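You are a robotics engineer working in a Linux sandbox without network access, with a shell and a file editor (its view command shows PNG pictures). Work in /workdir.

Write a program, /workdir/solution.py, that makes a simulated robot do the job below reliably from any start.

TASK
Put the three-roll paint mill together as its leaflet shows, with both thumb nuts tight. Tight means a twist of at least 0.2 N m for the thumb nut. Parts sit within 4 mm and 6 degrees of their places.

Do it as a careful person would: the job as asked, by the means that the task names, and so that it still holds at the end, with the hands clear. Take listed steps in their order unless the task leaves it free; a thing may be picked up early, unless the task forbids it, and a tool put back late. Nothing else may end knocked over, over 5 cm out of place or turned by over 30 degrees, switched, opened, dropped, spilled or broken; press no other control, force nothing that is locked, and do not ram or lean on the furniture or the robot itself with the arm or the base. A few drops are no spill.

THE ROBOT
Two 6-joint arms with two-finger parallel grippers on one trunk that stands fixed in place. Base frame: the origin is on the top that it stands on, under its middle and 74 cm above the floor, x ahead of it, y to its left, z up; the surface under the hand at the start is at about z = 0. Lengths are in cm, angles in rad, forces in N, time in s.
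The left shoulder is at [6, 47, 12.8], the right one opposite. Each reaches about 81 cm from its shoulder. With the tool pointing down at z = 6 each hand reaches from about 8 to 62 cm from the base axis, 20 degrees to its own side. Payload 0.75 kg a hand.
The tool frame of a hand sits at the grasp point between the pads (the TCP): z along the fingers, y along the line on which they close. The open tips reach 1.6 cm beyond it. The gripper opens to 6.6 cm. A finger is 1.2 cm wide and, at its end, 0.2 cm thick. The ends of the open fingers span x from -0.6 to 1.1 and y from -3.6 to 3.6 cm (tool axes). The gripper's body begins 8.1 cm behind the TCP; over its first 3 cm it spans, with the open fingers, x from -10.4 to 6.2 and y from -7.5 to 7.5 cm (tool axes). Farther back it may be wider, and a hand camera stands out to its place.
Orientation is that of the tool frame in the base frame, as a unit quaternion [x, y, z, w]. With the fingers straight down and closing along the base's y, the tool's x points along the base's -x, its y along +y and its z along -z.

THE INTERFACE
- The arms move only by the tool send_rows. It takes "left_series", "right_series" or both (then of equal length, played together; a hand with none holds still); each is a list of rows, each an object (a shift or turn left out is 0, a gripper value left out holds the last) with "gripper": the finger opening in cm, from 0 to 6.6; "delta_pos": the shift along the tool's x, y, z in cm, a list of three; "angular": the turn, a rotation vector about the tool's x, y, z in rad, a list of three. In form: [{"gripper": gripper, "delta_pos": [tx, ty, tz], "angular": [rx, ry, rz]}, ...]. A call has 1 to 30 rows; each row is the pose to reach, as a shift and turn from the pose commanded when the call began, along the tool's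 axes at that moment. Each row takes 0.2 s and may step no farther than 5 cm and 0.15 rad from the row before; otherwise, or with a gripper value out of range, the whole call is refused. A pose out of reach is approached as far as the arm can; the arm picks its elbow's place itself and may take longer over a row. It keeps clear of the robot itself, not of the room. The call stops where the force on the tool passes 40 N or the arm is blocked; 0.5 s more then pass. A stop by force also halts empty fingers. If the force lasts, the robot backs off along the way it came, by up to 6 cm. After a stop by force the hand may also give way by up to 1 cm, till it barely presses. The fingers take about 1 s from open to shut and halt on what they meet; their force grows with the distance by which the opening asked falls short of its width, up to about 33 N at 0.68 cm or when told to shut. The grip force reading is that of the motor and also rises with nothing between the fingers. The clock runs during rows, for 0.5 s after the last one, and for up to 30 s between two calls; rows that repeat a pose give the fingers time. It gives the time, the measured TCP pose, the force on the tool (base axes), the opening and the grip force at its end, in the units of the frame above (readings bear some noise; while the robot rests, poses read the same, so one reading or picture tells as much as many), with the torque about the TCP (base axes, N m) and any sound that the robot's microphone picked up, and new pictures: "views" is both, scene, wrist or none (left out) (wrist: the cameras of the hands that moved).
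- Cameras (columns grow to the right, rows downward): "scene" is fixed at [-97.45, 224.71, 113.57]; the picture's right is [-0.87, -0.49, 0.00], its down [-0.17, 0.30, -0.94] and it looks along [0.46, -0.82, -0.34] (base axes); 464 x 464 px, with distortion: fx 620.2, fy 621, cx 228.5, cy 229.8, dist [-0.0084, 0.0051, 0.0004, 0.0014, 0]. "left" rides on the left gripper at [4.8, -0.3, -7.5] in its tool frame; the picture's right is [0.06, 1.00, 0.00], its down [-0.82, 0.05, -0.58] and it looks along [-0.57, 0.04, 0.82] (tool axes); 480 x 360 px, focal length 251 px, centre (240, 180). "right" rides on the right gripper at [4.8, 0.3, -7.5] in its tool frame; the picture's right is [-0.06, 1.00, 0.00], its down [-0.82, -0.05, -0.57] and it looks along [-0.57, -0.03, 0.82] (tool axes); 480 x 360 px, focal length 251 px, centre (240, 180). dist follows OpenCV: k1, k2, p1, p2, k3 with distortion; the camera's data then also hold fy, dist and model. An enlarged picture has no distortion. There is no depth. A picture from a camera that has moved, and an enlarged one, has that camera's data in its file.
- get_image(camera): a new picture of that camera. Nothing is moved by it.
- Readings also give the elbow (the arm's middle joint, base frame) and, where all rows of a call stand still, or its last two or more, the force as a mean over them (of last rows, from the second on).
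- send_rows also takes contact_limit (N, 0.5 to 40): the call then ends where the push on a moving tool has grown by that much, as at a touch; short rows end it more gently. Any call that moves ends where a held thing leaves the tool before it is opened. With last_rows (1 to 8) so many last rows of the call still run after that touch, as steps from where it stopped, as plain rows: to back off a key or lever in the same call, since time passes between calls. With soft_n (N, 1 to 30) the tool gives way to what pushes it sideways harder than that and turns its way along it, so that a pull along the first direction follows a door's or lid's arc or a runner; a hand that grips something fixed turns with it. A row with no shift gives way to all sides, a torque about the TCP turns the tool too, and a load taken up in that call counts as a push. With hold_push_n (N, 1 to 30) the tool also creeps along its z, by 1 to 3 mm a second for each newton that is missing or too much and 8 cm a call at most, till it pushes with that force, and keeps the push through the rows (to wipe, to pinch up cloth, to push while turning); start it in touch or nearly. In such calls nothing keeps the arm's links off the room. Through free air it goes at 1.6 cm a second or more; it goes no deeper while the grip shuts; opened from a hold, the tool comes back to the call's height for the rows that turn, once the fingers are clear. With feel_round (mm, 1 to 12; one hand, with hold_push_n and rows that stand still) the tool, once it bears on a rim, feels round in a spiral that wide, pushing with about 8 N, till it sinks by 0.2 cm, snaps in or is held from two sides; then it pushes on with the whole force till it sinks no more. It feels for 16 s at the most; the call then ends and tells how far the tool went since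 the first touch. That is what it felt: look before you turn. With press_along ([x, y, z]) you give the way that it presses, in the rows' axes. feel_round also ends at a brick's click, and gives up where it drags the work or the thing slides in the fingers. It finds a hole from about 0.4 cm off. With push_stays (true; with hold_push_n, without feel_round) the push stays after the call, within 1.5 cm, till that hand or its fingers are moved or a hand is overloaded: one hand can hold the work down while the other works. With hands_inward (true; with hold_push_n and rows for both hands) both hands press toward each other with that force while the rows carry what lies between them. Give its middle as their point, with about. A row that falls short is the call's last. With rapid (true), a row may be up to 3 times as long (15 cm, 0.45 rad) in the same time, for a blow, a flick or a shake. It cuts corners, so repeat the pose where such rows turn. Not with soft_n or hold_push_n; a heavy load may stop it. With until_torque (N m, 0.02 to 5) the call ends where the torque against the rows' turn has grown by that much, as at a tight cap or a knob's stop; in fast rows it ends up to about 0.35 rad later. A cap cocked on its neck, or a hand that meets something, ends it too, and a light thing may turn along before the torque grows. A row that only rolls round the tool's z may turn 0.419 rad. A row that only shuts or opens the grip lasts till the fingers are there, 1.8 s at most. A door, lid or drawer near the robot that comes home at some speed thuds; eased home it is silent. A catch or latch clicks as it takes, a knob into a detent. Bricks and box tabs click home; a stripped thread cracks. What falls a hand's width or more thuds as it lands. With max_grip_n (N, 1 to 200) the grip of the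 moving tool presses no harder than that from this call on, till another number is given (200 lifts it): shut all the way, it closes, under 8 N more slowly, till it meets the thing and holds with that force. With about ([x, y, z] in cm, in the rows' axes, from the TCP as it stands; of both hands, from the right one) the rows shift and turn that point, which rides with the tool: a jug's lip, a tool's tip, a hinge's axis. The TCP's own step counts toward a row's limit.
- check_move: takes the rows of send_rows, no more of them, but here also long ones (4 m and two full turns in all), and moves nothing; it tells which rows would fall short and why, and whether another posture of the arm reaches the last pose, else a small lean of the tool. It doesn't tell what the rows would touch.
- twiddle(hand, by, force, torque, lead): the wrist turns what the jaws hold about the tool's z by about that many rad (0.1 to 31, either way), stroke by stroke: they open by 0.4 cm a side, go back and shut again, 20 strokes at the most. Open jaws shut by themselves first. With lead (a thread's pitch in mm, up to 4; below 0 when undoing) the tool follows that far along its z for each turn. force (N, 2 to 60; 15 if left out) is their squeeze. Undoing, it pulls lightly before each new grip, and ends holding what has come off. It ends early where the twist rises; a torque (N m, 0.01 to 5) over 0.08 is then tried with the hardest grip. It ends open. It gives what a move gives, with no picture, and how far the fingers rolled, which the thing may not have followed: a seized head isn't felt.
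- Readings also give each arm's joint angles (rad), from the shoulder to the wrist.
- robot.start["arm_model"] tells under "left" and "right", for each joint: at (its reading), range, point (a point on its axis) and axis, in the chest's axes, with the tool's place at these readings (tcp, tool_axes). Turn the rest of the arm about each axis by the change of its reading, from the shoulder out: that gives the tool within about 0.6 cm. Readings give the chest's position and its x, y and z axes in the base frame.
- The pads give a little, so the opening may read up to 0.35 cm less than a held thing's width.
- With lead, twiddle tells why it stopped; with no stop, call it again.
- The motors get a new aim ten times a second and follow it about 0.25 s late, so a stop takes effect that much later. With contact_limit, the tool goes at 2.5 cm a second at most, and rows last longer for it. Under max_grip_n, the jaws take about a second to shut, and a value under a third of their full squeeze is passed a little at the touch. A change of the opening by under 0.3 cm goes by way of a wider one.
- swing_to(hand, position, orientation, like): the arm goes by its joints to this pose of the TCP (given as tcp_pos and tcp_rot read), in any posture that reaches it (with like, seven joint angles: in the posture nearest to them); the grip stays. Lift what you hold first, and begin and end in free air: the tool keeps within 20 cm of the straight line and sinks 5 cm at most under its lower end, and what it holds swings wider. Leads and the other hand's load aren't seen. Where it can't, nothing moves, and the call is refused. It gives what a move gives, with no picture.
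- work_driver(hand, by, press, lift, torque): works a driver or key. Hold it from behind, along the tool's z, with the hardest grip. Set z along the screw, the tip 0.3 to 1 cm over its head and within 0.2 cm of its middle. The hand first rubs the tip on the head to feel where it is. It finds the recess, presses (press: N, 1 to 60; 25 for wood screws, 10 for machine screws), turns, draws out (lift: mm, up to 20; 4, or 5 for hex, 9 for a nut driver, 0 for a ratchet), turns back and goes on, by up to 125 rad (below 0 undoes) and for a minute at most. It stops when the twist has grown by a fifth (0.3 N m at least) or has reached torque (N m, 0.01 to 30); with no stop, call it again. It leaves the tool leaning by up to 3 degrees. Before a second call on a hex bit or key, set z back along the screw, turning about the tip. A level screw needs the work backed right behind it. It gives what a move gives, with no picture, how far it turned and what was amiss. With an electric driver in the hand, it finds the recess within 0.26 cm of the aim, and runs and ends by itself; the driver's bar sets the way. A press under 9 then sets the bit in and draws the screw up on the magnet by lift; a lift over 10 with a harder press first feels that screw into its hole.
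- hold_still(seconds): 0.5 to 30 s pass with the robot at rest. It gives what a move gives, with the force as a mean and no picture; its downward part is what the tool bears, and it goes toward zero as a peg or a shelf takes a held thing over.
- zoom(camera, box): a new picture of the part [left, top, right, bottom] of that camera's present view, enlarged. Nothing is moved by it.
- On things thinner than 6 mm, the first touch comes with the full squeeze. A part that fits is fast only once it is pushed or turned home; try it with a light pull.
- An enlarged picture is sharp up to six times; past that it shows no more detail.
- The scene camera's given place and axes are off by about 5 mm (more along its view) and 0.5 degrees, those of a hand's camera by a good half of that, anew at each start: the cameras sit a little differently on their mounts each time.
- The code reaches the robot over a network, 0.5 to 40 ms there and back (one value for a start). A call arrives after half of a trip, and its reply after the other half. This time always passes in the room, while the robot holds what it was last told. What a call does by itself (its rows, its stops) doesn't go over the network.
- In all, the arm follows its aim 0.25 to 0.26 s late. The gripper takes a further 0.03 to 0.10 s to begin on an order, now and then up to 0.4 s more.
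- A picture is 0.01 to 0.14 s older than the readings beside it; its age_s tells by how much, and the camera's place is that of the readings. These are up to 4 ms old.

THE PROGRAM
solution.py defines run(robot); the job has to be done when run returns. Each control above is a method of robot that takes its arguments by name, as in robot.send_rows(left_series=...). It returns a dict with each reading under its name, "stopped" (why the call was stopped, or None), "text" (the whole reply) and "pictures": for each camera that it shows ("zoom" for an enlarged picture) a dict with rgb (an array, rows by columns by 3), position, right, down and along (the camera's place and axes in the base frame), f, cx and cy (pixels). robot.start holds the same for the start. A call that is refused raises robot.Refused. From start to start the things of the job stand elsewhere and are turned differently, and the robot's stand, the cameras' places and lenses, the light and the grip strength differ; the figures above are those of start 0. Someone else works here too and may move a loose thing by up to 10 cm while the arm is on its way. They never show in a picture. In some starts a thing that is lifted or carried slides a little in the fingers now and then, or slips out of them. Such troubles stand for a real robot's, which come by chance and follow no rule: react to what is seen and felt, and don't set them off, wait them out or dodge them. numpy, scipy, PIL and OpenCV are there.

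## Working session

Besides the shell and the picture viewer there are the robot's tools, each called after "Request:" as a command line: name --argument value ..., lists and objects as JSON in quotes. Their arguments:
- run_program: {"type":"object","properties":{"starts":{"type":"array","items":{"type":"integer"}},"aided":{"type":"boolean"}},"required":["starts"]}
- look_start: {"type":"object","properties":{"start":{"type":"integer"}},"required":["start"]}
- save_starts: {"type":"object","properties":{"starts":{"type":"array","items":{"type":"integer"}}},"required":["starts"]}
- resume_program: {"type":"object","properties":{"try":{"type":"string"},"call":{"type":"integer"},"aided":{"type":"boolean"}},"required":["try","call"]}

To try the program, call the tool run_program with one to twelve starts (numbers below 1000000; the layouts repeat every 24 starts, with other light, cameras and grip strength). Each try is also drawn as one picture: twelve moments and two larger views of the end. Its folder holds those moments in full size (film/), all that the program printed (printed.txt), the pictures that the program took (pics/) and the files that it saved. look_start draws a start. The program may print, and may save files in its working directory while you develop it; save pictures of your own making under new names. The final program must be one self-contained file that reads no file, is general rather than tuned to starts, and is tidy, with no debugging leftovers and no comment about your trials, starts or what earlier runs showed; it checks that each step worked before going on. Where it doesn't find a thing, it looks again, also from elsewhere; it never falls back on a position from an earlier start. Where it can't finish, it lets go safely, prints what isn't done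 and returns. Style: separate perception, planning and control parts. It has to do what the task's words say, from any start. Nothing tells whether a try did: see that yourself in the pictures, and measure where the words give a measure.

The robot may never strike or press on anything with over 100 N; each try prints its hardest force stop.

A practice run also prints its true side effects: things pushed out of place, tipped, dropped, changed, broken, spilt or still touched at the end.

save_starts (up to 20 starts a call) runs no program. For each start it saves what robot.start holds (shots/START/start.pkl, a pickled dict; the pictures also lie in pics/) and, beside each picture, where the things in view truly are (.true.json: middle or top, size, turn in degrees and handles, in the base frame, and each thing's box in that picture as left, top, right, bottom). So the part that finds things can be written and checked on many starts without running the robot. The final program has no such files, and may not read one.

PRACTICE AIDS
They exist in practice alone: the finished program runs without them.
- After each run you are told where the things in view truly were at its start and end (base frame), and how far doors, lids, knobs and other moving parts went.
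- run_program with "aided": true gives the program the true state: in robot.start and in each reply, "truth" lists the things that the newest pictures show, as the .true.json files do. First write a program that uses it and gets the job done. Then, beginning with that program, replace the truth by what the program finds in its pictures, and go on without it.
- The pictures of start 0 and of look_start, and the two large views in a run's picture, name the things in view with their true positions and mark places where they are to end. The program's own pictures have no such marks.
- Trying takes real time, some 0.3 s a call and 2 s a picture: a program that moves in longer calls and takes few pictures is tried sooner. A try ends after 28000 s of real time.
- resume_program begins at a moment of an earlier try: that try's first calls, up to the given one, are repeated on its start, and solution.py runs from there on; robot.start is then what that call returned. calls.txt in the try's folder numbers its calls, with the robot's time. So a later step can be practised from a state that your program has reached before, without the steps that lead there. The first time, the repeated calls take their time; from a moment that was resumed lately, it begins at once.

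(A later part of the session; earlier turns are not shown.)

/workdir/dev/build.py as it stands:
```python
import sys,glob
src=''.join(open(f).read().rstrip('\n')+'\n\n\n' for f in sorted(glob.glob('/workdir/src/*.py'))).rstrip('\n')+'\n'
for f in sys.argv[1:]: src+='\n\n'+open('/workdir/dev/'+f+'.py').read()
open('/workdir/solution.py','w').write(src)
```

```bash
cd /workdir && ls runs | tail -20 && for d in runs/041* runs/042* runs/044*; do echo == $d; grep -i -E "tight" $d/printed.txt $d/trace.txt 2>/dev/null | cut -c1-220 | tail -6; done
```

```text
037_start5
038_start10
039_start10
040_start0
040_start1
040_start14
040_start9
041_start10
041_start15
041_start4
041_start5
042_start11
042_start6
042_start7
042_start8
043_start7
044_start12
044_start13
044_start14
044_start7
== runs/041_start10
runs/041_start10/printed.txt:894 The mill is put together and both nuts are tight.
runs/041_start10/trace.txt:594   tightness 0.28 [(0.28, 2.4), (0.32, 2.4), (0.36, 2.43), (0.34, 2.43), (0.35, 2.43), (0.2, 2.43), (0.2, 2.37), (0.21, 2.34), (0.25, 2.31), (0.3, 2.28), (0.22, 2.28), (0.34, 2.25), (0.12, 2
runs/041_start10/trace.txt:718   tightness 0.38 [(0.46, 2.31), (0.36, 2.34), (0.45, 2.37)]
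runs/041_start10/trace.txt:894 >>> The mill is put together and both nuts are tight.
== runs/041_start15
runs/041_start15/printed.txt:846 The mill is put together and both nuts are tight.
runs/041_start15/trace.txt:541   tightness 0.47 [(0.38, 2.27), (0.54, 2.3), (0.65, 2.3)]
runs/041_start15/trace.txt:667   tightness 0.42 [(0.36, 2.27), (0.49, 2.27), (0.54, 2.3)]
runs/041_start15/trace.txt:846 >>> The mill is put together and both nuts are tight.
== runs/041_start4
runs/041_start4/printed.txt:791 The mill is put together and both nuts are tight.
runs/041_start4/trace.txt:494   tightness 0.32 [(0.39, 2.26), (0.5, 2.3)]
runs/041_start4/trace.txt:620   tightness 0.37 [(0.36, 2.26), (0.44, 2.3), (0.48, 2.3)]
runs/041_start4/trace.txt:791 >>> The mill is put together and both nuts are tight.
== runs/041_start5
runs/041_start5/printed.txt:815 The mill is put together and both nuts are tight.
runs/041_start5/trace.txt:521   tightness 0.42 [(0.49, 2.28), (0.5, 2.32)]
runs/041_start5/trace.txt:648   tightness 0.36 [(0.31, 2.28), (0.33, 2.28), (0.36, 2.28), (0.43, 2.28), (0.5, 2.28)]
runs/041_start5/trace.txt:815 >>> The mill is put together and both nuts are tight.
== runs/042_start11
runs/042_start11/printed.txt:843 The mill is put together and both nuts are tight.
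runs/042_start11/trace.txt:543   tightness 0.42 [(0.59, 2.31), (0.49, 2.34)]
runs/042_start11/trace.txt:670   tightness 0.35 [(0.42, 2.28), (0.58, 2.28)]
runs/042_start11/trace.txt:843 >>> The mill is put together and both nuts are tight.
== runs/042_start6
runs/042_start6/printed.txt:849 The mill is put together and both nuts are tight.
runs/042_start6/trace.txt:497   tightness 0.32 [(0.29, 2.44), (0.35, 2.44), (0.24, 2.44), (0.31, 2.44), (0.18, 2.44), (0.1, 2.41), (0.14, 2.41), (0.0, 2.37), (0.03, 2.29), (0.1, 2.29), (0.3, 2.26), (0.39, 2.26), (0.44, 2
runs/042_start6/trace.txt:627   tightness 0.43 [(0.5, 2.29), (0.58, 2.29)]
runs/042_start6/trace.txt:849 >>> The mill is put together and both nuts are tight.
== runs/042_start7
== runs/042_start8
runs/042_start8/printed.txt:910 The mill is put together and both nuts are tight.
runs/042_start8/trace.txt:521   tightness 0.28 [(0.26, 2.3), (0.3, 2.3), (0.33, 2.3), (0.34, 2.3), (0.42, 2.3), (0.33, 2.35), (0.35, 2.37), (0.3, 2.42), (0.26, 2.44), (0.29, 2.44), (0.24, 2.46), (0.19, 2.46), (0.2, 2.46)
runs/042_start8/trace.txt:652   tightness 0.33 [(0.38, 2.3), (0.38, 2.3), (0.4, 2.3), (0.41, 2.32)]
runs/042_start8/trace.txt:910 >>> The mill is put together and both nuts are tight.
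== runs/044_start12
runs/044_start12/printed.txt:821 The mill is put together and both nuts are tight.
runs/044_start12/trace.txt:497   tightness 0.34 [(0.41, 2.27), (0.53, 2.3)]
runs/044_start12/trace.txt:630   tightness 0.34 [(0.38, 2.27), (0.41, 2.3), (0.46, 2.3)]
runs/044_start12/trace.txt:821 >>> The mill is put together and both nuts are tight.
== runs/044_start13
runs/044_start13/printed.txt:895 The mill is put together and both nuts are tight.
runs/044_start13/trace.txt:584   tightness 0.31 [(0.29, 2.38), (0.34, 2.38), (0.37, 2.38), (0.35, 2.4), (0.39, 2.42), (0.27, 2.44), (0.26, 2.44), (0.22, 2.44), (0.21, 2.44), (0.2, 2.42), (0.08, 2.4), (0.06, 2.36), (0.01,
runs/044_start13/trace.txt:713   tightness 0.34 [(0.38, 2.28), (0.37, 2.3), (0.41, 2.32), (0.46, 2.34)]
runs/044_start13/trace.txt:895 >>> The mill is put together and both nuts are tight.
== runs/044_start14
runs/044_start14/printed.txt:850 The mill is put together and both nuts are tight.
runs/044_start14/trace.txt:521   tightness 0.33 [(0.4, 2.29), (0.46, 2.29)]
runs/044_start14/trace.txt:646   tightness 0.33 [(0.4, 2.27), (0.47, 2.29)]
runs/044_start14/trace.txt:850 >>> The mill is put together and both nuts are tight.
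== runs/044_start7
runs/044_start7/printed.txt:780 The mill is put together and both nuts are tight.
runs/044_start7/trace.txt:483   tightness 0.36 [(0.43, 2.28), (0.62, 2.28)]
runs/044_start7/trace.txt:612   tightness 0.33 [(0.37, 2.28), (0.4, 2.28), (0.54, 2.28)]
runs/044_start7/trace.txt:780 >>> The mill is put together and both nuts are tight.
```

```bash
cd /workdir && cat src/i_hands.py src/ia_nuts.py
```

```text
# ======================================================================================
# Control: taking parts and putting them in place
# ======================================================================================

SLIDE, FAR_SLIDE = spread((0.25, 0.05, 0.25), (1, 4, 1)), spread((0.7, 0.1, 0.7), (5, 6, 5))
PUSH = 0.55


def rubbing(inner, outer, turns=3):
    """Points of a flat spiral from one radius to another."""
    angles = np.arange(12 * turns) * np.pi / 6
    return np.linspace(inner, outer, len(angles))[:, None] * np.column_stack([np.cos(angles), np.sin(angles)])


class Handler(Cell):
    """Takes, carries and puts one part at a time, and checks each of these steps."""

    def joints_at(self, arm, *tools):
        """The joints for the first of these poses that is in reach and has room."""
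        room = self.room(arm)
        for tool in tools:
            joints = arm.linkage.solve(tool, 0.03)
            if joints is not None and room(joints) > -0.3:
                return joints
        raise Trouble("the %s hand has no room there" % arm.hand)

    def measure(self, arm, thing, doubt):
        """Fit a part near its place in a close look.  Returns its pose on the bench, or None."""
        shape, place = thing.kind.shape, self.world.place_of(thing)
        sight = arm.look(apply(place, shape.corners))
        camera, _, camera_doubt = self.calibration.expect(sight.camera)
        guess, others = inv(camera) @ place, sight.placed(self.world.scene([thing]))
        doubt = turned_about_centre(doubt, shape, place) + carry(camera_doubt, inv(guess))
        fit = seek_shape(shape, guess, doubt, sight.views, others)
        needed = 0.3 if sight.agreement(shape, fit.place, others)[0] > -0.5 else 0.5
        return camera @ fit.place if fit.score > needed else None

    def follow_part(self, arm, thing, doubt):
        """Correct a loose part's place from the hand that is on its way to it."""
        place = self.measure(arm, thing, doubt)
        if place is None:
            raise Trouble("the %s does not show where it was" % thing.kind.name)
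        thing.place = place

    def check_hold(self, arm):
        """Make sure that the part is still between the fingers."""
        if not arm.holds(arm.width):
            raise Trouble("the fingers read %.1f cm, which is not the %s" % (arm.opening, arm.held.kind.name))

    def fit_held(self, arm, doubt, swung=False):
        """See how the part lies in the hand, where it may also have swung far.  doubt is given at the
        fingertips, in the tool's axes.  Returns the sight, and whether the part was made out in it."""
        self.check_hold(arm)
        sight, mount, shape = arm.look(), self.calibration.mount(arm.hand), arm.held.kind.shape
        tips, others = pose((FINGER_MIDDLE, 0, 1)), sight.placed(self.world.scene())

        def fit_at(pivot, doubt):
            in_hand = tips @ pose(rotation=rot(Y * pivot * DEG)) @ inv(tips) @ arm.in_hand
            return seek_shape(shape, inv(mount) @ in_hand, carry(doubt, inv(in_hand) @ tips), sight.views, others)

        fit = fit_at(0, doubt)
        if swung and fit.score < 0.45:
            slid = max((fit_at(pivot, FAR_SLIDE) for pivot in range(-48, 49, 12)), key=lambda fit: fit.score)
            fit = slid if slid.score > max(0.45, fit.score + 0.15) and slid.count > 0.6 * fit.count else fit
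        if fit.score > 0.3:
            arm.in_hand = mount @ fit.place
        return sight, fit.score > 0.3

    def review(self, arm, doubt):
        """See anew where the held part and the frame are."""
        sight, seen = self.fit_held(arm, doubt, swung=True)
        if not seen:
            raise Trouble("the %s does not show in the hand as it was taken" % arm.held.kind.name)
        self.fit_frame(arm, sight, 0.3)

    def take(self, thing, take):
        arm, grip = take.arm, take.grip
        self.park(arm.other)

        def tool(back=0.0):
            return thing.place @ grip.tool @ pose(-Z * back)

        self.world.tries.append((arm, tool()))
        thing.handled = True
        cramped = Room(self.world, arm, FULL_OPENING, without=[thing]).of_hand(tool(RETREAT)) < 1.0
        arm.grip(take.opening if cramped else FULL_OPENING)
        self.go(arm, self.joints_at(arm, tool(HOVER), tool(RETREAT)))
        self.follow_part(arm, thing, PATTERNS[thing.kind].doubt)
        arm.settle(tool(RETREAT), 0.2)
        self.follow_part(arm, thing, PATTERNS[thing.kind].doubt / 4)
        arm.settle(tool(RETREAT), 0.2, opening=take.opening)
        for back in (1.8, 0):
            arm.line(tool(back), stride=0.6, pressing=True)
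            if gap(arm.tool, tool(back))[0] < 0.9 and arm.force < arm.HELD_BACK:
                arm.settle(tool(back), 0.15, 4)
            if (np.abs((inv(tool(back)) @ arm.tool)[:3, 3]) > (0.6, 0.6, 0.45)).any():
                raise Trouble("the fingers met something on their way to the %s" % thing.kind.name)
        arm.grip(0)
        arm.held, arm.width, thing.held = thing, grip.width, True
        arm.in_hand = shifted(inv(grip.tool), (inv(arm.tool) @ tool())[:3, 3] * (1, 0, 1))
        self.check_hold(arm)
        self.lift(arm, take.way_out)
        self.calibration.loosen(arm.hand, 0.3 * DEG)
        self.fit_held(arm, spread((0.2, 0.07, 0.2), (1.5, 4, 1.5)), swung=True)

    def lift(self, arm, shifts):
        """Draw the held part out by some shifts.  If it does not come, it is let go where it is."""
        start = arm.tool
        try:
            for shift in shifts:
                arm.line(shifted(start, shift), stride=0.8)
        except Trouble:
            if gap(arm.tool, start)[0] < 1.0:
                self.let_go(arm)
            raise

    def let_go(self, arm):
        """Open the fingers a little, draw them back, and open them fully."""
        thing = arm.held
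        thing.place, thing.held, arm.held = arm.tool @ arm.in_hand, False, None
        arm.grip(min(FULL_OPENING, arm.width + RELEASE))
        self.calibration.loosen(arm.hand, 0.3 * DEG)
        self.withdraw(arm)

    def withdraw(self, arm):
        """Back an empty hand out along its fingers, till it has room to open."""
        room, wide = self.room(arm), Room(self.world, arm, FULL_OPENING, beside=arm.other.joints)
        for _ in range(6):
            back = arm.tool @ pose(-2 * Z)
            joints = arm.linkage.solve(back, 0.02)
            if wide.of_hand(arm.tool) > 2.0 or joints is None or room(joints) < min(-0.3, room(arm.joints) - 0.3):
                break
            arm.line(back)
        if wide.of_hand(arm.tool) < 0.3:
            self.park(arm)
        arm.grip(FULL_OPENING)

    def set_down(self, arm, place):
        """Put the held part on the bench."""
        def tool(height):
            return shifted(place, height * Z) @ inv(arm.in_hand)

        self.world.tries.append((arm, tool(0)))
        self.go(arm, self.joints_at(arm, tool(5), tool(3)))
        self.fit_held(arm, SLIDE, swung=True)
        arm.settle(tool(2), 0.3)
        self.lower(arm, place)
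        self.let_go(arm)

    def lower(self, arm, place):
        """Lower the held part toward a pose, and on till it rests."""
        self.feel_in(arm, place, Z, -3, lambda height: 0)
        arm.line(arm.tool)

    def slide(self, arm, place):
        """Slide the held part along its support."""
        arm.line(shifted(place, SKIM * Z) @ inv(arm.in_hand), stride=0.6)
        arm.line(place @ inv(arm.in_hand))
        self.let_go(arm)

    def bring(self, arm, seat):
        """Carry the held part to the start of its way in, and see where the frame is on the way."""
        kind = arm.held.kind

        def tool(shift):
            return self.calibration.frame() @ shifted(seat, shift) @ inv(arm.in_hand)

        lookouts = kind.detour[:1] or [kind.way_in + height * Z for height in (8, 6, 4, 2, 1)]
        self.go(arm, self.joints_at(arm, *map(tool, lookouts)))
        self.review(arm, SLIDE)
        for shift in kind.detour[1:]:
            arm.line(tool(shift))
        arm.settle(tool(kind.way_in), 0.2)
        self.review(arm, SLIDE)

    def feel_in(self, arm, aim, way, short, rubs):
        """Push the held part lightly along -way till it is `short` of its aim.  Where it is held up,
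        rub it round in widening circles, as often as `rubs` allows for the height that is left."""
        across = np.array([X, np.cross(way, X)]) if abs(way[2]) > 0.5 else np.array([Z, np.cross(way, Z)])

        def offset():
            shift = (arm.tool @ arm.in_hand - aim)[:3, 3]
            return shift @ way, across @ shift

        height, spot, bias, stalls = offset()[0], np.zeros(2), np.zeros(2), 0
        while height > short + 0.1 and stalls <= rubs(height):
            sink = max(height - PUSH - 0.08 * stalls, short - (0.2 if short else PUSH))
            rub = rubbing(0.15 * stalls, 0.15 * stalls + 0.25) if stalls else []
            path = [shifted(aim, (spot + bias + shift) @ across + sink * way) @ inv(arm.in_hand) for shift in (*rub, 0)]
            arm.trace([between(arm.tool, path[0], 0.5)] + path, pressing=True)
            before, (height, aside) = height, offset()
            if np.linalg.norm(aside) > 1.1:
                return
            if stalls and before - height > 0.3 * PUSH:
                self.fit_held(arm, SLIDE / 4)
                (height, spot), bias, stalls = offset(), np.zeros(2), 0
            else:
                stalls += before - height < 0.2 * PUSH or stalls > 0
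                bias = (bias + 0.6 * (spot - aside)).clip(-0.35 - 0.15 * stalls, 0.35 + 0.15 * stalls)

    def misfit(self, kind, place, seat):
        """How far a part is from a seat: along its way in, across it, and by what angle."""
        local = inv(self.calibration.frame()) @ place
        shift, way = apply(local, kind.shape.centre) - apply(seat, kind.shape.centre), unit(kind.way_in)
        turn = rotvec((inv(seat) @ local)[:3, :3])
        return shift @ way, np.linalg.norm(np.cross(shift, way)), np.linalg.norm(turn * kind.matters)

    def push_home(self, arm, seat, short):
        """Push the held part to its seat, or so far in that it will fall the rest of the way."""
        kind = arm.held.kind

        def rubs(height):
            return 0 if height < 0.3 else 1 if height < kind.fall + 0.4 else 3

        for _ in range(3):
            frame = self.calibration.frame()
            way, aim = frame[:3, :3] @ kind.way_in, frame @ seat
            arm.settle(shifted(aim, way) @ inv(arm.in_hand), 0.12)
            for _ in range(2):
                self.feel_in(arm, aim, unit(way), short, rubs)
                self.fit_held(arm, SLIDE / 4)
                left, across, angle = self.misfit(kind, arm.tool @ arm.in_hand, seat)
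                if angle < 4 * DEG:
                    break
                arm.line(shifted(aim, (left + 0.3) * unit(way)) @ inv(arm.in_hand))
            if left < kind.fall + 0.4 and across < 0.6 and angle < 6 * DEG:
                return
            arm.line(shifted(arm.tool, way - left * unit(way)), stride=0.8)
            arm.settle(shifted(aim, way) @ inv(arm.in_hand), 0.2)
            self.review(arm, SLIDE)
        raise Trouble("the %s does not go into its place" % kind.name)

    def is_in(self, kind, place, seat, above):
        left, across, angle = self.misfit(kind, place, seat)
        return -0.35 < left < 0.35 + above and across < 0.4 and angle < 5 * DEG + 0.1 * above

    def sits(self, thing, above=0.0):
        """Look whether a part that was let go is in its seat, or at most so far above it."""
        middle = apply(self.world.place_of(thing), thing.kind.shape.centre)
        arm = self.nearest_arm(middle)
        for spin in (0, 1.3, -1.3):
            if self.visit(arm, middle, 20, spin):
                self.fit_frame(arm, arm.look(), 0.3)
                place = self.measure(arm, thing, spread((0.3, 0.3, 0.3 + above / 2), 3))
                if place is not None:
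                    thing.place = place
                    if self.is_in(thing.kind, place, thing.seat, above):
                        return True
        return False
# ======================================================================================
# Control: the thumb nuts
# ======================================================================================

SWING = 2.62  # how far the wrist rolls to either side in a stroke
NUT_RUN = 0.9  # how far a nut runs down its stud
TIGHT, WRIST_FRICTION = 0.21, 0.07  # N m
ON_NUT = pose(rotation=DOWN) @ pose((-FINGER_MIDDLE, 0, -FINGERTIP))


class Fitter(Handler):
    """Also starts the nuts on their studs and tightens them."""

    def over_stud(self, seat, height, aside=(0, 0)):
        return self.calibration.frame() @ pose(seat[:3, 3] + (*aside, height))

    def stroke(self, arm, axis, hold, roll, **options):
        """Turn the hand, which is at `hold` in these axes, about their z till the wrist has this roll."""
        angles = np.linspace(arm.joints[5], roll, 2 + int(abs(roll - arm.joints[5]) / 0.12))[1:]
        return arm.follow([plan_twist(arm.linkage, axis, hold, angle) for angle in angles], **options)

    def start_nut(self, arm, seat):
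        """Press the held nut on its stud and turn it, till a light pull shows that the thread has taken."""
        for aside in [(0, 0), (0, 0.22), (0, -0.22), (0.22, 0), (-0.22, 0), (0, 0.42), (0, -0.42)]:
            self.stroke(arm, self.over_stud(seat, 2.2), inv(arm.in_hand), -SWING)
            self.review(arm, SLIDE / 4)
            hold = inv(arm.in_hand)
            arm.settle(arm.linkage.tool(plan_twist(arm.linkage, self.over_stud(seat, 1.4, aside), hold, -SWING)), 0.1)
            for height, roll in ((0.8, -SWING), (0.2, -SWING), (0.4, SWING)):
                self.stroke(arm, self.over_stud(seat, height, aside), hold, roll, pressing=True)
            low = arm.tool
            arm.line(shifted(low, 0.9 * Z), pressing=True)
            self.check_hold(arm)
            if arm.tool[2, 3] - low[2, 3] < 0.35:
                arm.line(low, pressing=True)
                return
        raise Trouble("the thumb nut does not take on its stud")

    def tighten(self, seat):
        """Run the nut on a stud down stroke by stroke, till it bears the twist asked for."""
        arm = self.nearest_arm(self.over_stud(seat, 0)[:3, 3])
        self.park(arm.other)
        self.go(arm, plan_twist(arm.linkage, self.over_stud(seat, 5), ON_NUT, -SWING))
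        self.fit_frame(arm, arm.look(), 0.3)
        start = arm.linkage.tool(plan_twist(arm.linkage, self.over_stud(seat, 0.8), ON_NUT, -SWING))
        arm.settle(shifted(start, 2.5 * Z), 0.2, opening=5.0)
        for _ in range(14):
            arm.settle(start, 0.2, 3)
            arm.grip(0)
            try:
                if not arm.holds(NUT_WIDTH):
                    raise Trouble("the fingers read %.1f cm, which is not the thumb nut" % arm.opening)
                ended = self.stroke(arm, self.over_stud(seat, 0.6), ON_NUT, SWING - 0.2, pressing=True, until_torque=0.15)
                tight = ended and self.tightness(arm) > TIGHT
            finally:
                arm.grip(5.0)
            if tight:
                self.withdraw(arm)
                return
            self.stroke(arm, self.over_stud(seat, 0.9), ON_NUT, -SWING)
        raise Trouble("the thumb nut does not get tight")

    def tightness(self, arm):
        """Turn on in small steps, till the nut is well past tight or the fingers have slid from one of
        its flats to the next.  Returns the twist that it bore twice, less the wrist's friction."""
        twists = [0, 0]
        while twists[-2] < 1.5 * TIGHT and len(twists) < 18 and arm.joints[5] < SWING:
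            arm.send([{"angular": [0, 0, 0.05]}] * 3)
            twists = sorted(twists + [arm.twist - WRIST_FRICTION])
        return twists[-2]
```

```bash
cd /workdir && cat src/j_job.py src/h_eyes.py
```

```text
# ======================================================================================
# Control: the leaflet's steps
# ======================================================================================


class Job(Fitter):
    """Works through the leaflet, and takes a step up anew when it has gone wrong."""

    ATTEMPTS = 8

    def __init__(self, robot):
        super().__init__(robot)
        self.pending = [(kind, seat) for kind in LEAFLET_ORDER for seat in kind.seats]
        self.troubles = Trouble, robot.Refused, np.linalg.LinAlgError

    def prepare(self):
        sights = self.calibrate(self.right) + self.calibrate(self.left)
        self.survey(sights + self.scan())

    def pick_part(self, kind, seat):
        """The loose part of a kind that lies handiest; if none is known, the bench is searched again."""
        for spin in (1.2, -1.2, 0):
            if self.world.loose(kind):
                goal = (self.calibration.frame() @ seat)[:3, 3]
                return min(self.world.loose(kind), key=lambda thing: np.linalg.norm(thing.centre - goal))
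            self.survey(self.scan(spin), handled=True)
        raise Trouble("no %s is to be seen" % kind.name)

    def relay(self, thing, seat):
        """Carry a loose part to a better place on the bench, or else slide it to where it can be lifted."""
        carried = plan_relay(self.world, self.arms, thing, seat)
        transfer = carried or plan_slide(self.world, self.arms, thing)
        if transfer is None:
            raise Trouble("no hand can get at the %s" % thing.kind.name)
        self.take(thing, transfer.take)
        (self.set_down if carried else self.slide)(transfer.take.arm, transfer.place)

    def clear_frame(self):
        for thing in self.world.loose():
            for _ in range(3):
                if on_frame(self.world, thing):
                    self.locate(self.nearest_arm(thing.centre), thing)
                    self.relay(thing, thing.kind.seats[0])

    def mount(self, kind, seat):
        """Bring a part of a kind to a seat, and let go of it there."""
        thing = self.pick_part(kind, seat)
        for _ in range(5):
            self.locate(self.nearest_arm(thing.centre), thing)
            if self.is_in(kind, thing.place, seat, NUT_RUN * (kind is NUT)):
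                thing.seat = seat
                return thing
            transfer = plan_transfer(self.world, self.arms, thing, seat)
            if transfer:
                break
            self.relay(thing, seat)
        else:
            raise Trouble("no hand can bring the %s to its place" % kind.name)
        arm = transfer.take.arm
        self.take(thing, transfer.take)
        self.world.tries.append((arm, self.calibration.frame() @ transfer.seat @ transfer.take.grip.tool))
        self.bring(arm, transfer.seat)
        if kind is NUT:
            self.start_nut(arm, transfer.seat)
        else:
            self.push_home(arm, transfer.seat, transfer.short)
        thing.seat = transfer.seat
        self.let_go(arm)
        return thing

    def fill(self, kind, seat):
        """One step of the leaflet: mount a part, tighten it if it is a nut, and see that it sits."""
        thing = self.world.seated_at(seat) or self.mount(kind, seat)
        if not self.sits(thing, NUT_RUN * (kind is NUT)):
            thing.seat = None
            raise Trouble("the %s does not sit in its place" % kind.name)
        if kind is NUT:
            self.tighten(seat)
            if not self.sits(thing):
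                raise Trouble("the thumb nut has not run down to its comb")

    def put_aside(self, arm):
        """Lift the held part out of wherever it is, and set it down on the bench."""
        thing, grip = arm.held, Grip(inv(arm.in_hand), arm.width)
        thing.place = arm.tool @ arm.in_hand
        if self.room(arm)(arm.joints) < 1.0:
            self.lift(arm, plan_way_out(self.world, arm, thing, grip) or [3 * Z])
        rank = min(range(len(thing.kind.rests)), key=lambda rank: max(0.9, slant(thing.kind.rest_for(grip, rank) @ grip.tool) - EASE))
        transfer = plan_set_down(self.world, self.arms, thing, thing.kind.seats[0], [Take(arm, grip, 0, [], 0)], rank)
        if transfer is None:
            raise Trouble("there is no place to put the %s down" % thing.kind.name)
        self.set_down(arm, transfer.place)

    def note_loss(self, arm):
        """A part has slipped out: it is taken to lie under the hand, till a look shows where."""
        thing, place = arm.held, arm.tool @ arm.in_hand
        self.let_go(arm)
        if not on_frame(self.world, thing):
            thing.place = shifted(place, -Z * apply(place, thing.kind.points)[:, 2].min())

    def recover(self):
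        """After a trouble: put down what is held, and free the hands."""
        for arm in self.arms:
            if arm.held is None:
                self.withdraw(arm)
            elif arm.holds(arm.width):
                self.put_aside(arm)
            else:
                self.note_loss(arm)

    def persist(self, step, *arguments):
        """Do a step, and after a trouble do it anew."""
        for attempt in range(self.ATTEMPTS):
            try:
                if attempt:
                    self.recover()
                return step(*arguments)
            except self.troubles as trouble:
                print("Trouble:", trouble)
        raise Trouble("a step has failed %d times" % self.ATTEMPTS)

    def assemble(self):
        self.persist(self.prepare)
        self.persist(self.clear_frame)
        while self.pending:
            self.persist(self.fill, *self.pending[0])
            print("In place:", self.pending.pop(0)[0].name)
        for kind in (HOPPER, CHUTE):  # these only rest on their pins, so they get a last look
            self.pending = [(kind, kind.seats[0])]
            self.persist(self.fill, *self.pending[0])
        self.pending = []

    def wind_up(self):
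        """Free the hands and park them.  A part that can't be put aside is lowered till it rests."""
        regardless = contextlib.suppress(*self.troubles)
        with regardless:
            self.recover()
        for arm in self.arms:
            if arm.held:
                with regardless:
                    self.lower(arm, shifted(arm.tool @ arm.in_hand, -arm.tool[2, 3] * Z))
                with regardless:
                    self.let_go(arm)
            with regardless:
                self.persist(self.park, arm)


def run(robot):
    job = Job(robot)
    try:
        job.assemble()
    except Trouble as trouble:
        print("Giving up:", trouble)
    job.wind_up()
    missing = [kind.name for kind, _ in job.pending]
    print("Not done: " + ", ".join(missing) if missing else "The mill is put together and both nuts are tight.")
# ======================================================================================
# Control: looking
# ======================================================================================

BENCH = ((0, 72), (-66, 42))


class Cell:
    """Both arms and what is known of the bench: moves that keep off things, and looks."""

    def __init__(self, robot):
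        self.robot, self.calibration = robot, Calibration(robot.start, ("left", "right"))
        self.world = World(self.calibration)
        self.left, self.right = self.arms = [Arm(robot, hand, self.calibration) for hand in ("left", "right")]
        self.left.other, self.right.other = self.right, self.left

    def room(self, arm, without=()):
        return Room(self.world, arm, load=arm.load_points(), without=without, beside=arm.other.joints)

    def go(self, arm, joints):
        route = plan_route(self.room(arm), arm.joints, joints)
        if route is None:
            raise Trouble("there is no free way for the %s arm" % arm.hand)
        arm.travel(route, 3.0 if arm.held else 4.5)

    def park(self, arm):
        if np.abs(arm.parking - arm.joints).max() > 0.15:
            self.go(arm, arm.parking)

    def visit(self, arm, point, distance, spin=0.0, lean=0.0):
        """Bring an arm's camera to look at a point.  Returns whether it can."""
        self.park(arm.other)
        joints = plan_viewpoint(self.room(arm), self.calibration.mount(arm.hand), np.array(point), distance, spin, lean)
        if joints is not None:
            self.go(arm, joints)
        return joints is not None

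    def nearest_arm(self, point):
        return min(self.arms, key=lambda arm: np.linalg.norm(arm.linkage.shoulder - point))

    def fit_fingers(self, arm):
        """Learn where the camera sits on its hand from the fingertips in its picture.  Returns whether they were seen."""
        fingers = finger_shape(round(arm.opening, 1))
        sight = arm.look(apply(arm.tool, fingers.corners[fingers.corners[:, 2] > 0] * (1, 1.4, 1)), masked=False)

        def sighting(state):
            return inv(self.calibration.mount(arm.hand, state))

        guess, _, doubt = self.calibration.expect(sighting)
        shifts = 0.6 * np.array(list(itertools.product(range(-1, 2), range(-1, 2), range(-2, 3))))
        fit = max((fit_shape(fingers, guess, doubt, sight.views, (), shifted(guess, shift), (14, 8, 4, 3))
                   for shift in shifts), key=lambda fit: fit.score)
        if fit.score < 0.82:
            return False
        self.calibration.learn(sighting, fit)
        return True

    def fit_frame(self, arm, sight, least=0.45, seen_at=None):
        """Learn the arm's errors from a sight of the frame.  Returns whether the frame was seen."""
        def sighting(state):
            return inv(sight.camera(state)) @ self.calibration.frame(state)

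        self.calibration.loosen(arm.hand, Calibration.DRIFT)
        guess, _, doubt = self.calibration.expect(sighting)
        others = sight.placed(self.world.scene([FRAME]) + arm.load_scene())
        if seen_at is None:
            fit = seek_shape(FRAME, guess, doubt, sight.views, others)
        else:
            fit = fit_shape(FRAME, guess, doubt, sight.views, others, inv(sight.camera()) @ seen_at)
        if fit.score > least and fit.count > 55:
            self.calibration.learn(sighting, fit)
            return True
        return False

    def find_frame(self, arm):
        """Look for the frame, first in the middle of the bench."""
        for y, x, spin in itertools.product((-5, -20, 10), (32, 20), (0, 1.2)):
            point = apply(self.calibration.frame(), (0, 0, 0)) if self.world.frame_found else (x, y, 0)
            if self.visit(arm, point, 36, spin):
                sight = arm.look()
                finding = FRAME_PATTERN.search([sight], ((10, 56), (-35, 25)), self.world.robot)
                if finding:
                    if not self.world.frame_found:
                        self.calibration.place_frame(finding.place)
                    if self.fit_frame(arm, sight, seen_at=finding.place):
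                        self.world.frame_found = True
                        return
        raise Trouble("the %s camera does not find the frame" % arm.hand)

    def calibrate(self, arm):
        """Look at the frame from several postures.  Returns the sights."""
        fingers_seen = self.fit_fingers(arm)
        self.find_frame(arm)
        sights = []
        for spin, lean in ((0, 0), (1.6, 0.3), (-1.6, 0.3), (0.4, 0.55), (-0.8, -0.3), (2.4, 0), (0, 0.3)):
            if len(sights) < 5 and self.visit(arm, apply(self.calibration.frame(), (0, 0, 5)), 27, spin, lean):
                fingers_seen = fingers_seen or self.fit_fingers(arm)
                sight = arm.look()
                if self.fit_frame(arm, sight):
                    sights.append(sight)
        if len(sights) < 3:
            raise Trouble("the %s camera does not make out the frame" % arm.hand)
        return sights

    def scan(self, spin=0.0):
        """Sights of the whole bench."""
        sights = []
        for row, y in enumerate((29, 10, -9, -28, -45)):
            for x in (-18, 2, 22)[::1 - 2 * (row % 2)]:
                point = apply(self.calibration.frame(), (x, y, 0))
                arm = self.nearest_arm(point)
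                if self.visit(arm, point, 38, spin):
                    sights.append(arm.look())
        return sights

    def search(self, thing, sights, area, hints=(), count=6):
        """Look for a loose part in an area and note its place.  Returns whether it was found."""
        kind, world = thing.kind, self.world
        findings = [PATTERNS[kind].search(sights, area, world.scene([thing] + [POST] * (kind is CRANK)), hints, count)]
        if thing.handled and kind in FALLEN_PATTERNS:
            findings.append(FALLEN_PATTERNS[kind].search(sights, area, world.scene([thing]), hints, 8))
        finding = max(filter(None, findings), default=None)
        if finding:
            thing.place = world.grounded(kind, finding.place)
            if finding.shape is CRANK_ON_POST:
                world.fixtures[POST] = finding.place
        return bool(finding)

    def survey(self, sights, handled=False):
        """Find the leaflet, the loose parts, the rack and the clutter anew, in sights of the whole bench."""
        world = self.world
        sights = [sight for arm in self.arms for sight in arm.balance([s for s in sights if s.hand == arm.hand])]
        world.things = [thing for thing in world.things if thing not in world.loose()]
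        board = BOARD_PATTERN.search(sights, ((40, 85), BENCH[1]), world.scene([LEAFLET]), count=1)
        if board:
            world.fixtures[LEAFLET] = board.place
        for kind in PATTERNS:
            for _ in range(len(kind.seats) - sum(thing.kind is kind for thing in world.things)):
                thing = Thing(kind, None, handled)
                if self.search(thing, sights, BENCH):
                    world.things.append(thing)
        rack = RACK_PATTERN.search(sights, BENCH, world.scene([RACK]), count=2)
        if rack:
            world.fixtures[RACK] = rack.place
        world.clutter = Clutter(sights, BENCH, world.scene())

    def refind(self, thing, sights, reach):
        """Look for a loose part round the place where it was, and in the seats that it may have fallen
        into from there.  Returns whether it was found."""
        kind, frame = thing.kind, self.calibration.frame()
        seats = [frame @ shifted(seat, left * unit(kind.way_in)) for seat in kind.seats for left in (0.1, 0.7)
                 if thing.handled and not self.world.seated_at(seat)]
        hints = [thing.place] + [seat for seat in seats if np.linalg.norm((seat - thing.place)[:2, 3]) < 5]
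        return self.search(thing, sights, around(thing.centre, reach), hints, 3)

    def locate(self, arm, thing):
        """Take a nearer look at a loose part and its neighbours, and look round if it has been moved."""
        sights = []
        for distance, spin in ((24, 0), (24, 1.3), (36, -1.3), (36, 0.6)):
            if self.visit(arm, thing.centre, distance, spin):
                sights.append(arm.look(apply(thing.place, thing.kind.shape.corners)))
            if len(sights) > 1 and self.refind(thing, sights[-2:], 16):
                for other in self.world.loose():
                    if other is not thing and np.linalg.norm(other.centre - thing.centre) < 16:
                        self.refind(other, sights[-2:], 14)
                return
        self.world.things.remove(thing)
        raise Trouble("the %s is not where it was" % thing.kind.name)
```

```bash
cd /workdir && python3 dev/build.py rec trace && cat dev/trace.py dev/x_drop.py dev/res.py dev/ck.sh
```

```text
import sys
def _t(name,near=None):
    L=[t for t in LOG[-1][2].get('truth') or [] if t['name']==TRUE_NAMES[name]]
    if near is not None: L.sort(key=lambda t:np.linalg.norm(np.array(t['centre'])-near))
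    return ('%s y%d t%d'%(L[0]['centre'],L[0]['yaw'],L[0]['tilt']) if L else '-')
def _call(): return len(LOG)-1+BASE[0]
BASE=[0]; OUT=open('trace.txt','w',buffering=1)
def say(*a): print('%d'%_call(),*a,file=OUT)
_print=print
def print(*a,**k):
    if 'file' not in k:
        say('>>>',*a)
        if not str(a[0]).startswith('In place'): _print(_call(),*a,**k)
    else: _print(*a,**k)
def wrap_method(cls,name,after=None,before=None):
    f=getattr(cls,name)
    def g(self,*a,**k):
        b=before(self,*a,**k) if before else None
        r=f(self,*a,**k)
        if after: after(self,r,b,*a,**k)
        return r
    setattr(cls,name,g)
def yawof(k,p): return wrap(heading(p)-(np.pi/2 if k is not CRANK else -np.pi/2))/DEG
LAST=[None]
_seek=seek_shape
def seek_shape(shape,guess,cov,views,others=(),**kw):
    f=_seek(shape,guess,cov,views,others,**kw); LAST[0]=(shape,guess,f,others,f.place.copy()); return f
def lastfit(tag):
    shape,guess,f,others,pl=LAST[0]; d=to_step(inv(guess@pose(shape.centre))@pl@pose(shape.centre))
    names={k.shape:k.name for k in LEAFLET_ORDER}; names.update({FRAME:'frame',POST:'post',RACK:'rack'})
    note('fit',tag2=tag,shape=names.get(shape),guess=guess,place=pl,others=[(names[s],p) for s,p in others if s in names],**VIEW[0])
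    return 's%.2f n%d d%s %s'%(f.score,f.count,d[:3],np.degrees(d[3:]).round(1))
VIEW=[None]
def _looked(arm,s,b,*a,**k):
    s.call=len(LOG)-len(s.views); VIEW[0]=dict(call=s.call,nviews=len(s.views),gains=arm.gains,opening=arm.opening,mount=arm.calibration.mount(arm.hand),camera=s.camera())
wrap_method(Arm,'look',_looked)
def _sent(arm,r,b,*a,**k):
    if r: say('   STOP',arm.reply['stopped'][:60],arm.reply[arm.hand+'_wrist_force'])
    for key,v in arm.reply.items():
        if key not in START[0] and key not in ('truth','pictures') and 'allow a turn' not in key and 'mean' not in key and not key.startswith('stop'): say('   NOTE',key[:80],str(v)[:90])
wrap_method(Arm,'send',_sent)
wrap_method(Cell,'fit_frame',lambda c,r,b,arm,s,least=0.45,seen_at=None: least<0.4 and say('   frame',r,lastfit('frame')))
wrap_method(Cell,'survey',lambda c,r,b,*a,**k: say('SURVEY',len(c.world.fixtures),[(t.kind.name[:5],t.centre.round().tolist()) for t in c.world.loose()],c.calibration.state[:3]))
def _refind(c,r,b,th,sights,reach):
    if reach==16 or not r or gap(b,th.place)[0]>1.5: say('  refind' if reach==16 else '  neighbour',th.kind.name,r,MERIT[-2 if th.handled and th.kind in FALLEN_PATTERNS else -1:],th.centre,'y%d'%yawof(th.kind,th.place),'up',th.place[2,:3].round(1),'moved %.1f'%gap(b,th.place)[0],'true',_t(th.kind.name,th.centre))
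MERIT=[0]
wrap_method(Pattern,'search',lambda p,r,b,*a,**k: MERIT.append(round(float(r.merit),2) if r else 0))
wrap_method(Cell,'refind',_refind,lambda c,th,*a: th.place.copy())
wrap_method(Handler,'measure',lambda c,p,b,arm,th,d: say('   measure',lastfit('measure'),'a%.2f'%AGREE[0],*(['NONE','true',_t(th.kind.name,th.centre)] if p is None else [apply(p,th.kind.shape.centre),'y%d'%yawof(th.kind,p),'true',_t(th.kind.name,apply(p,th.kind.shape.centre))])))
AGREE=[0]; wrap_method(Sight,'agreement',lambda s,r,b,*a: AGREE.__setitem__(0,r[0]))
def _held(c,r,b,arm,d,swung=False):
    k=arm.held.kind; p=arm.tool@arm.in_hand; e=apply(p,k.shape.centre); say('   held',lastfit('held'),'w',arm.opening,e,'y%d'%yawof(k,p),'true',_t(k.name,e))
wrap_method(Handler,'fit_held',_held)
wrap_method(Handler,'take',None,lambda c,th,t: say('TAKE',th.kind.name,t.arm.hand,'slant %d'%(slant(th.place@t.grip.tool)/DEG),'at',apply(t.grip.tool,(0.4,0,1.6)),'open',t.opening,'cost %.1f'%t.cost,'out',np.array(t.way_out).round(1).tolist()))
wrap_method(Handler,'push_home',None,lambda c,arm,seat,short: say(' SEAT short %.1f'%short,arm.joints))
wrap_method(Arm,'settle',lambda arm,r,b,t,tol,*a,**k: gap(arm.tool,t)[0]>1.5*tol and say('    unsettled %.2f'%tol,(arm.tool-t)[:3,3],arm.joints))
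wrap_method(Handler,'set_down',None,lambda c,arm,p: say(' SET DOWN',p[:3,3],'up',p[2,:3].round(1),'slant %d'%(slant(p@inv(arm.in_hand))/DEG)))
wrap_method(Handler,'misfit',lambda c,r,b,*a: say('   misfit left %.2f across %.2f angle %.1f'%(r[0],r[1],r[2]/DEG)))
AIM=[None]
wrap_method(Handler,'feel_in',lambda *a: AIM.__setitem__(0,None),lambda c,arm,aim,*a: AIM.__setitem__(0,aim))
wrap_method(Job,'recover',None,lambda c: AIM.__setitem__(0,None))
wrap_method(Arm,'trace',lambda arm,r,b,poses,**k: AIM[0] is not None and say('    rub' if len(poses)>5 else '    push',(poses[-1]@arm.in_hand-AIM[0])[:3,3],'->',(arm.tool@arm.in_hand-AIM[0])[:3,3],arm.reply[arm.hand+'_wrist_force']))
wrap_method(Fitter,'stroke',lambda c,r,b,arm,axis,hold,roll,**k: k and say('   stroke h%.1f'%(axis[2,3]-COMB_TOP),'q6 %.2f'%arm.joints[5],(arm.tool@inv(hold)-axis)[:3,3],'w',arm.opening,'T',arm.twist,arm.reply[arm.hand+'_wrist_force']))
wrap_method(Fitter,'tightness',lambda c,r,b,arm: say('  tightness %.2f'%r,[(x[2][arm.hand+'_wrist_torque'][2],x[2][arm.hand+'_grip_width']) for x in LOG[b:]]),lambda c,arm: len(LOG))
def _ck(c,kind,seat=None):
    n=sum(t.seat is not None for t in c.world.things); w=c.world
    if any(a.held for a in c.arms) or (n,kind) in DONE: return
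    DONE.add((n,kind))
    pickle.dump(dict(start=START[0],state=c.calibration.state,cov=c.calibration.covariance,post=w.fixtures.get(POST),leaf=w.fixtures.get(LEAFLET),rack=w.fixtures.get(RACK),clutter=w.clutter.__dict__,
        things=[(t.kind.name,t.place,t.seat) for t in w.things],arms=[(a.slack,a.reply,a.gains) for a in c.arms],call=_call()),open(f'ck{n}{"" if kind else "c"}.pkl','wb'))
    say('CHECKPOINT',n,'call',_call())
Job.ATTEMPTS=6
DONE=set(); START=[None]
wrap_method(Job,'mount',None,_ck); wrap_method(Job,'clear_frame',None,lambda c:_ck(c,None))
def restore(robot,path):
    d=pickle.load(open('/workdir/runs/'+path+'.pkl','rb')); robot.start=START[0]=d['start']; c=Job(robot); BASE[0]=d['call']; w=c.world
    c.calibration.state,c.calibration.covariance=d['state'],d['cov']; w.frame_found=True; w.fixtures={s:p for s,p in ((POST,d['post']),(LEAFLET,d['leaf']),(RACK,d.get('rack'))) if p is not None}; w.clutter=Clutter.__new__(Clutter); w.clutter.__dict__=d['clutter']
    for n,p,s in d['things']:
        t=Thing([k for k in LEAFLET_ORDER if k.name==n][0],p); t.seat=s; w.things.append(t)
    for a,(sl,rep,g) in zip(c.arms,d['arms']): a.slack=sl; a.read(rep); a.gains=g
    return c
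_run=run
@recorded
def run(robot):
    START[0]=robot.start; _run(robot)
DROP=[COMB,NUT,HOPPER,CHUTE,CRANK]; DROPPED={}
_take=Handler.take
def take(c,thing,t):
    _take(c,thing,t); k=thing.kind; n=sum(x.kind is k and x.seat is not None for x in c.world.things)
    if k in DROP and (k,n) not in DROPPED:
        DROPPED[k,n]=1; arm=t.arm; room=c.room(arm)
        for _ in range(40):
            tool=shifted(arm.tool,np.r_[RNG.uniform(-3,3,2),RNG.uniform(0,7)])@pose(rotation=rot(np.r_[RNG.uniform(-0.7,0.7,2),RNG.uniform(-1,1)]))
            q=arm.linkage.solve(tool,0.05)
            if q is not None and room(q)>2: c.go(arm,q); break
        arm.grip(min(6.6,arm.width+1.5)); arm.send([{}]*6); arm.grip(0)
        say('DROPPED',k.name,'from',(arm.tool@arm.in_hand)[:3,3],'true',_t(k.name,arm.tool[:3,3]))
        c.check_hold(arm)
Handler.take=take
wrap_method(Handler,'set_down',lambda c,r,b,arm,p: say('  PUT',b.kind.name,'true',_t(b.kind.name,p[:3,3])),lambda c,arm,p: arm.held)
Fitter.tighten=lambda c,seat: None
NUT_RUN=0.9
_sits=Handler.sits
Handler.sits=lambda c,th,above=0: _sits(c,th,0.9 if th.kind is NUT else above)
@recorded
def run(robot):
    global RNG
    START[0]=robot.start; RNG=np.random.default_rng(int(abs(robot.start['left_tcp_pos'][0]*100))+SEED); c=Job(robot); c.prepare()
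    for kind in DROP:
        for seat in kind.seats:
            try: c.persist(c.fill,kind,seat); print('In place',kind.name)
            except Trouble as e:
                print('FAILED',kind.name)
                try: c.recover()
                except Trouble as e: print('stuck',e); return
                for t in c.world.loose(kind):
                    if t.handled: c.world.things.remove(t); break
                c.world.things.append(Thing(kind,c.calibration.frame()@seat)); c.world.things[-1].seat=seat
SEED=0
@recorded
def run(robot):
    c=restore(robot,CK); c.prepare=lambda: None; c.pending=[p for p in c.pending if not c.world.seated_at(p[1])]
    try: c.assemble()
    except Trouble as e: print('Giving up',e)
    c.wind_up()
#!/bin/bash
# dev/ck.sh RUN N [extra tails] : build a solution.py that goes on from a checkpoint
echo "CK='$1/ck$2'" > /workdir/dev/ckname.py; r=$1; n=$2; shift; shift
cd /workdir; python3 dev/build.py rec trace ckname res "$@"; grep "CHECKPOINT ${n%c} " runs/$r/trace.txt
```

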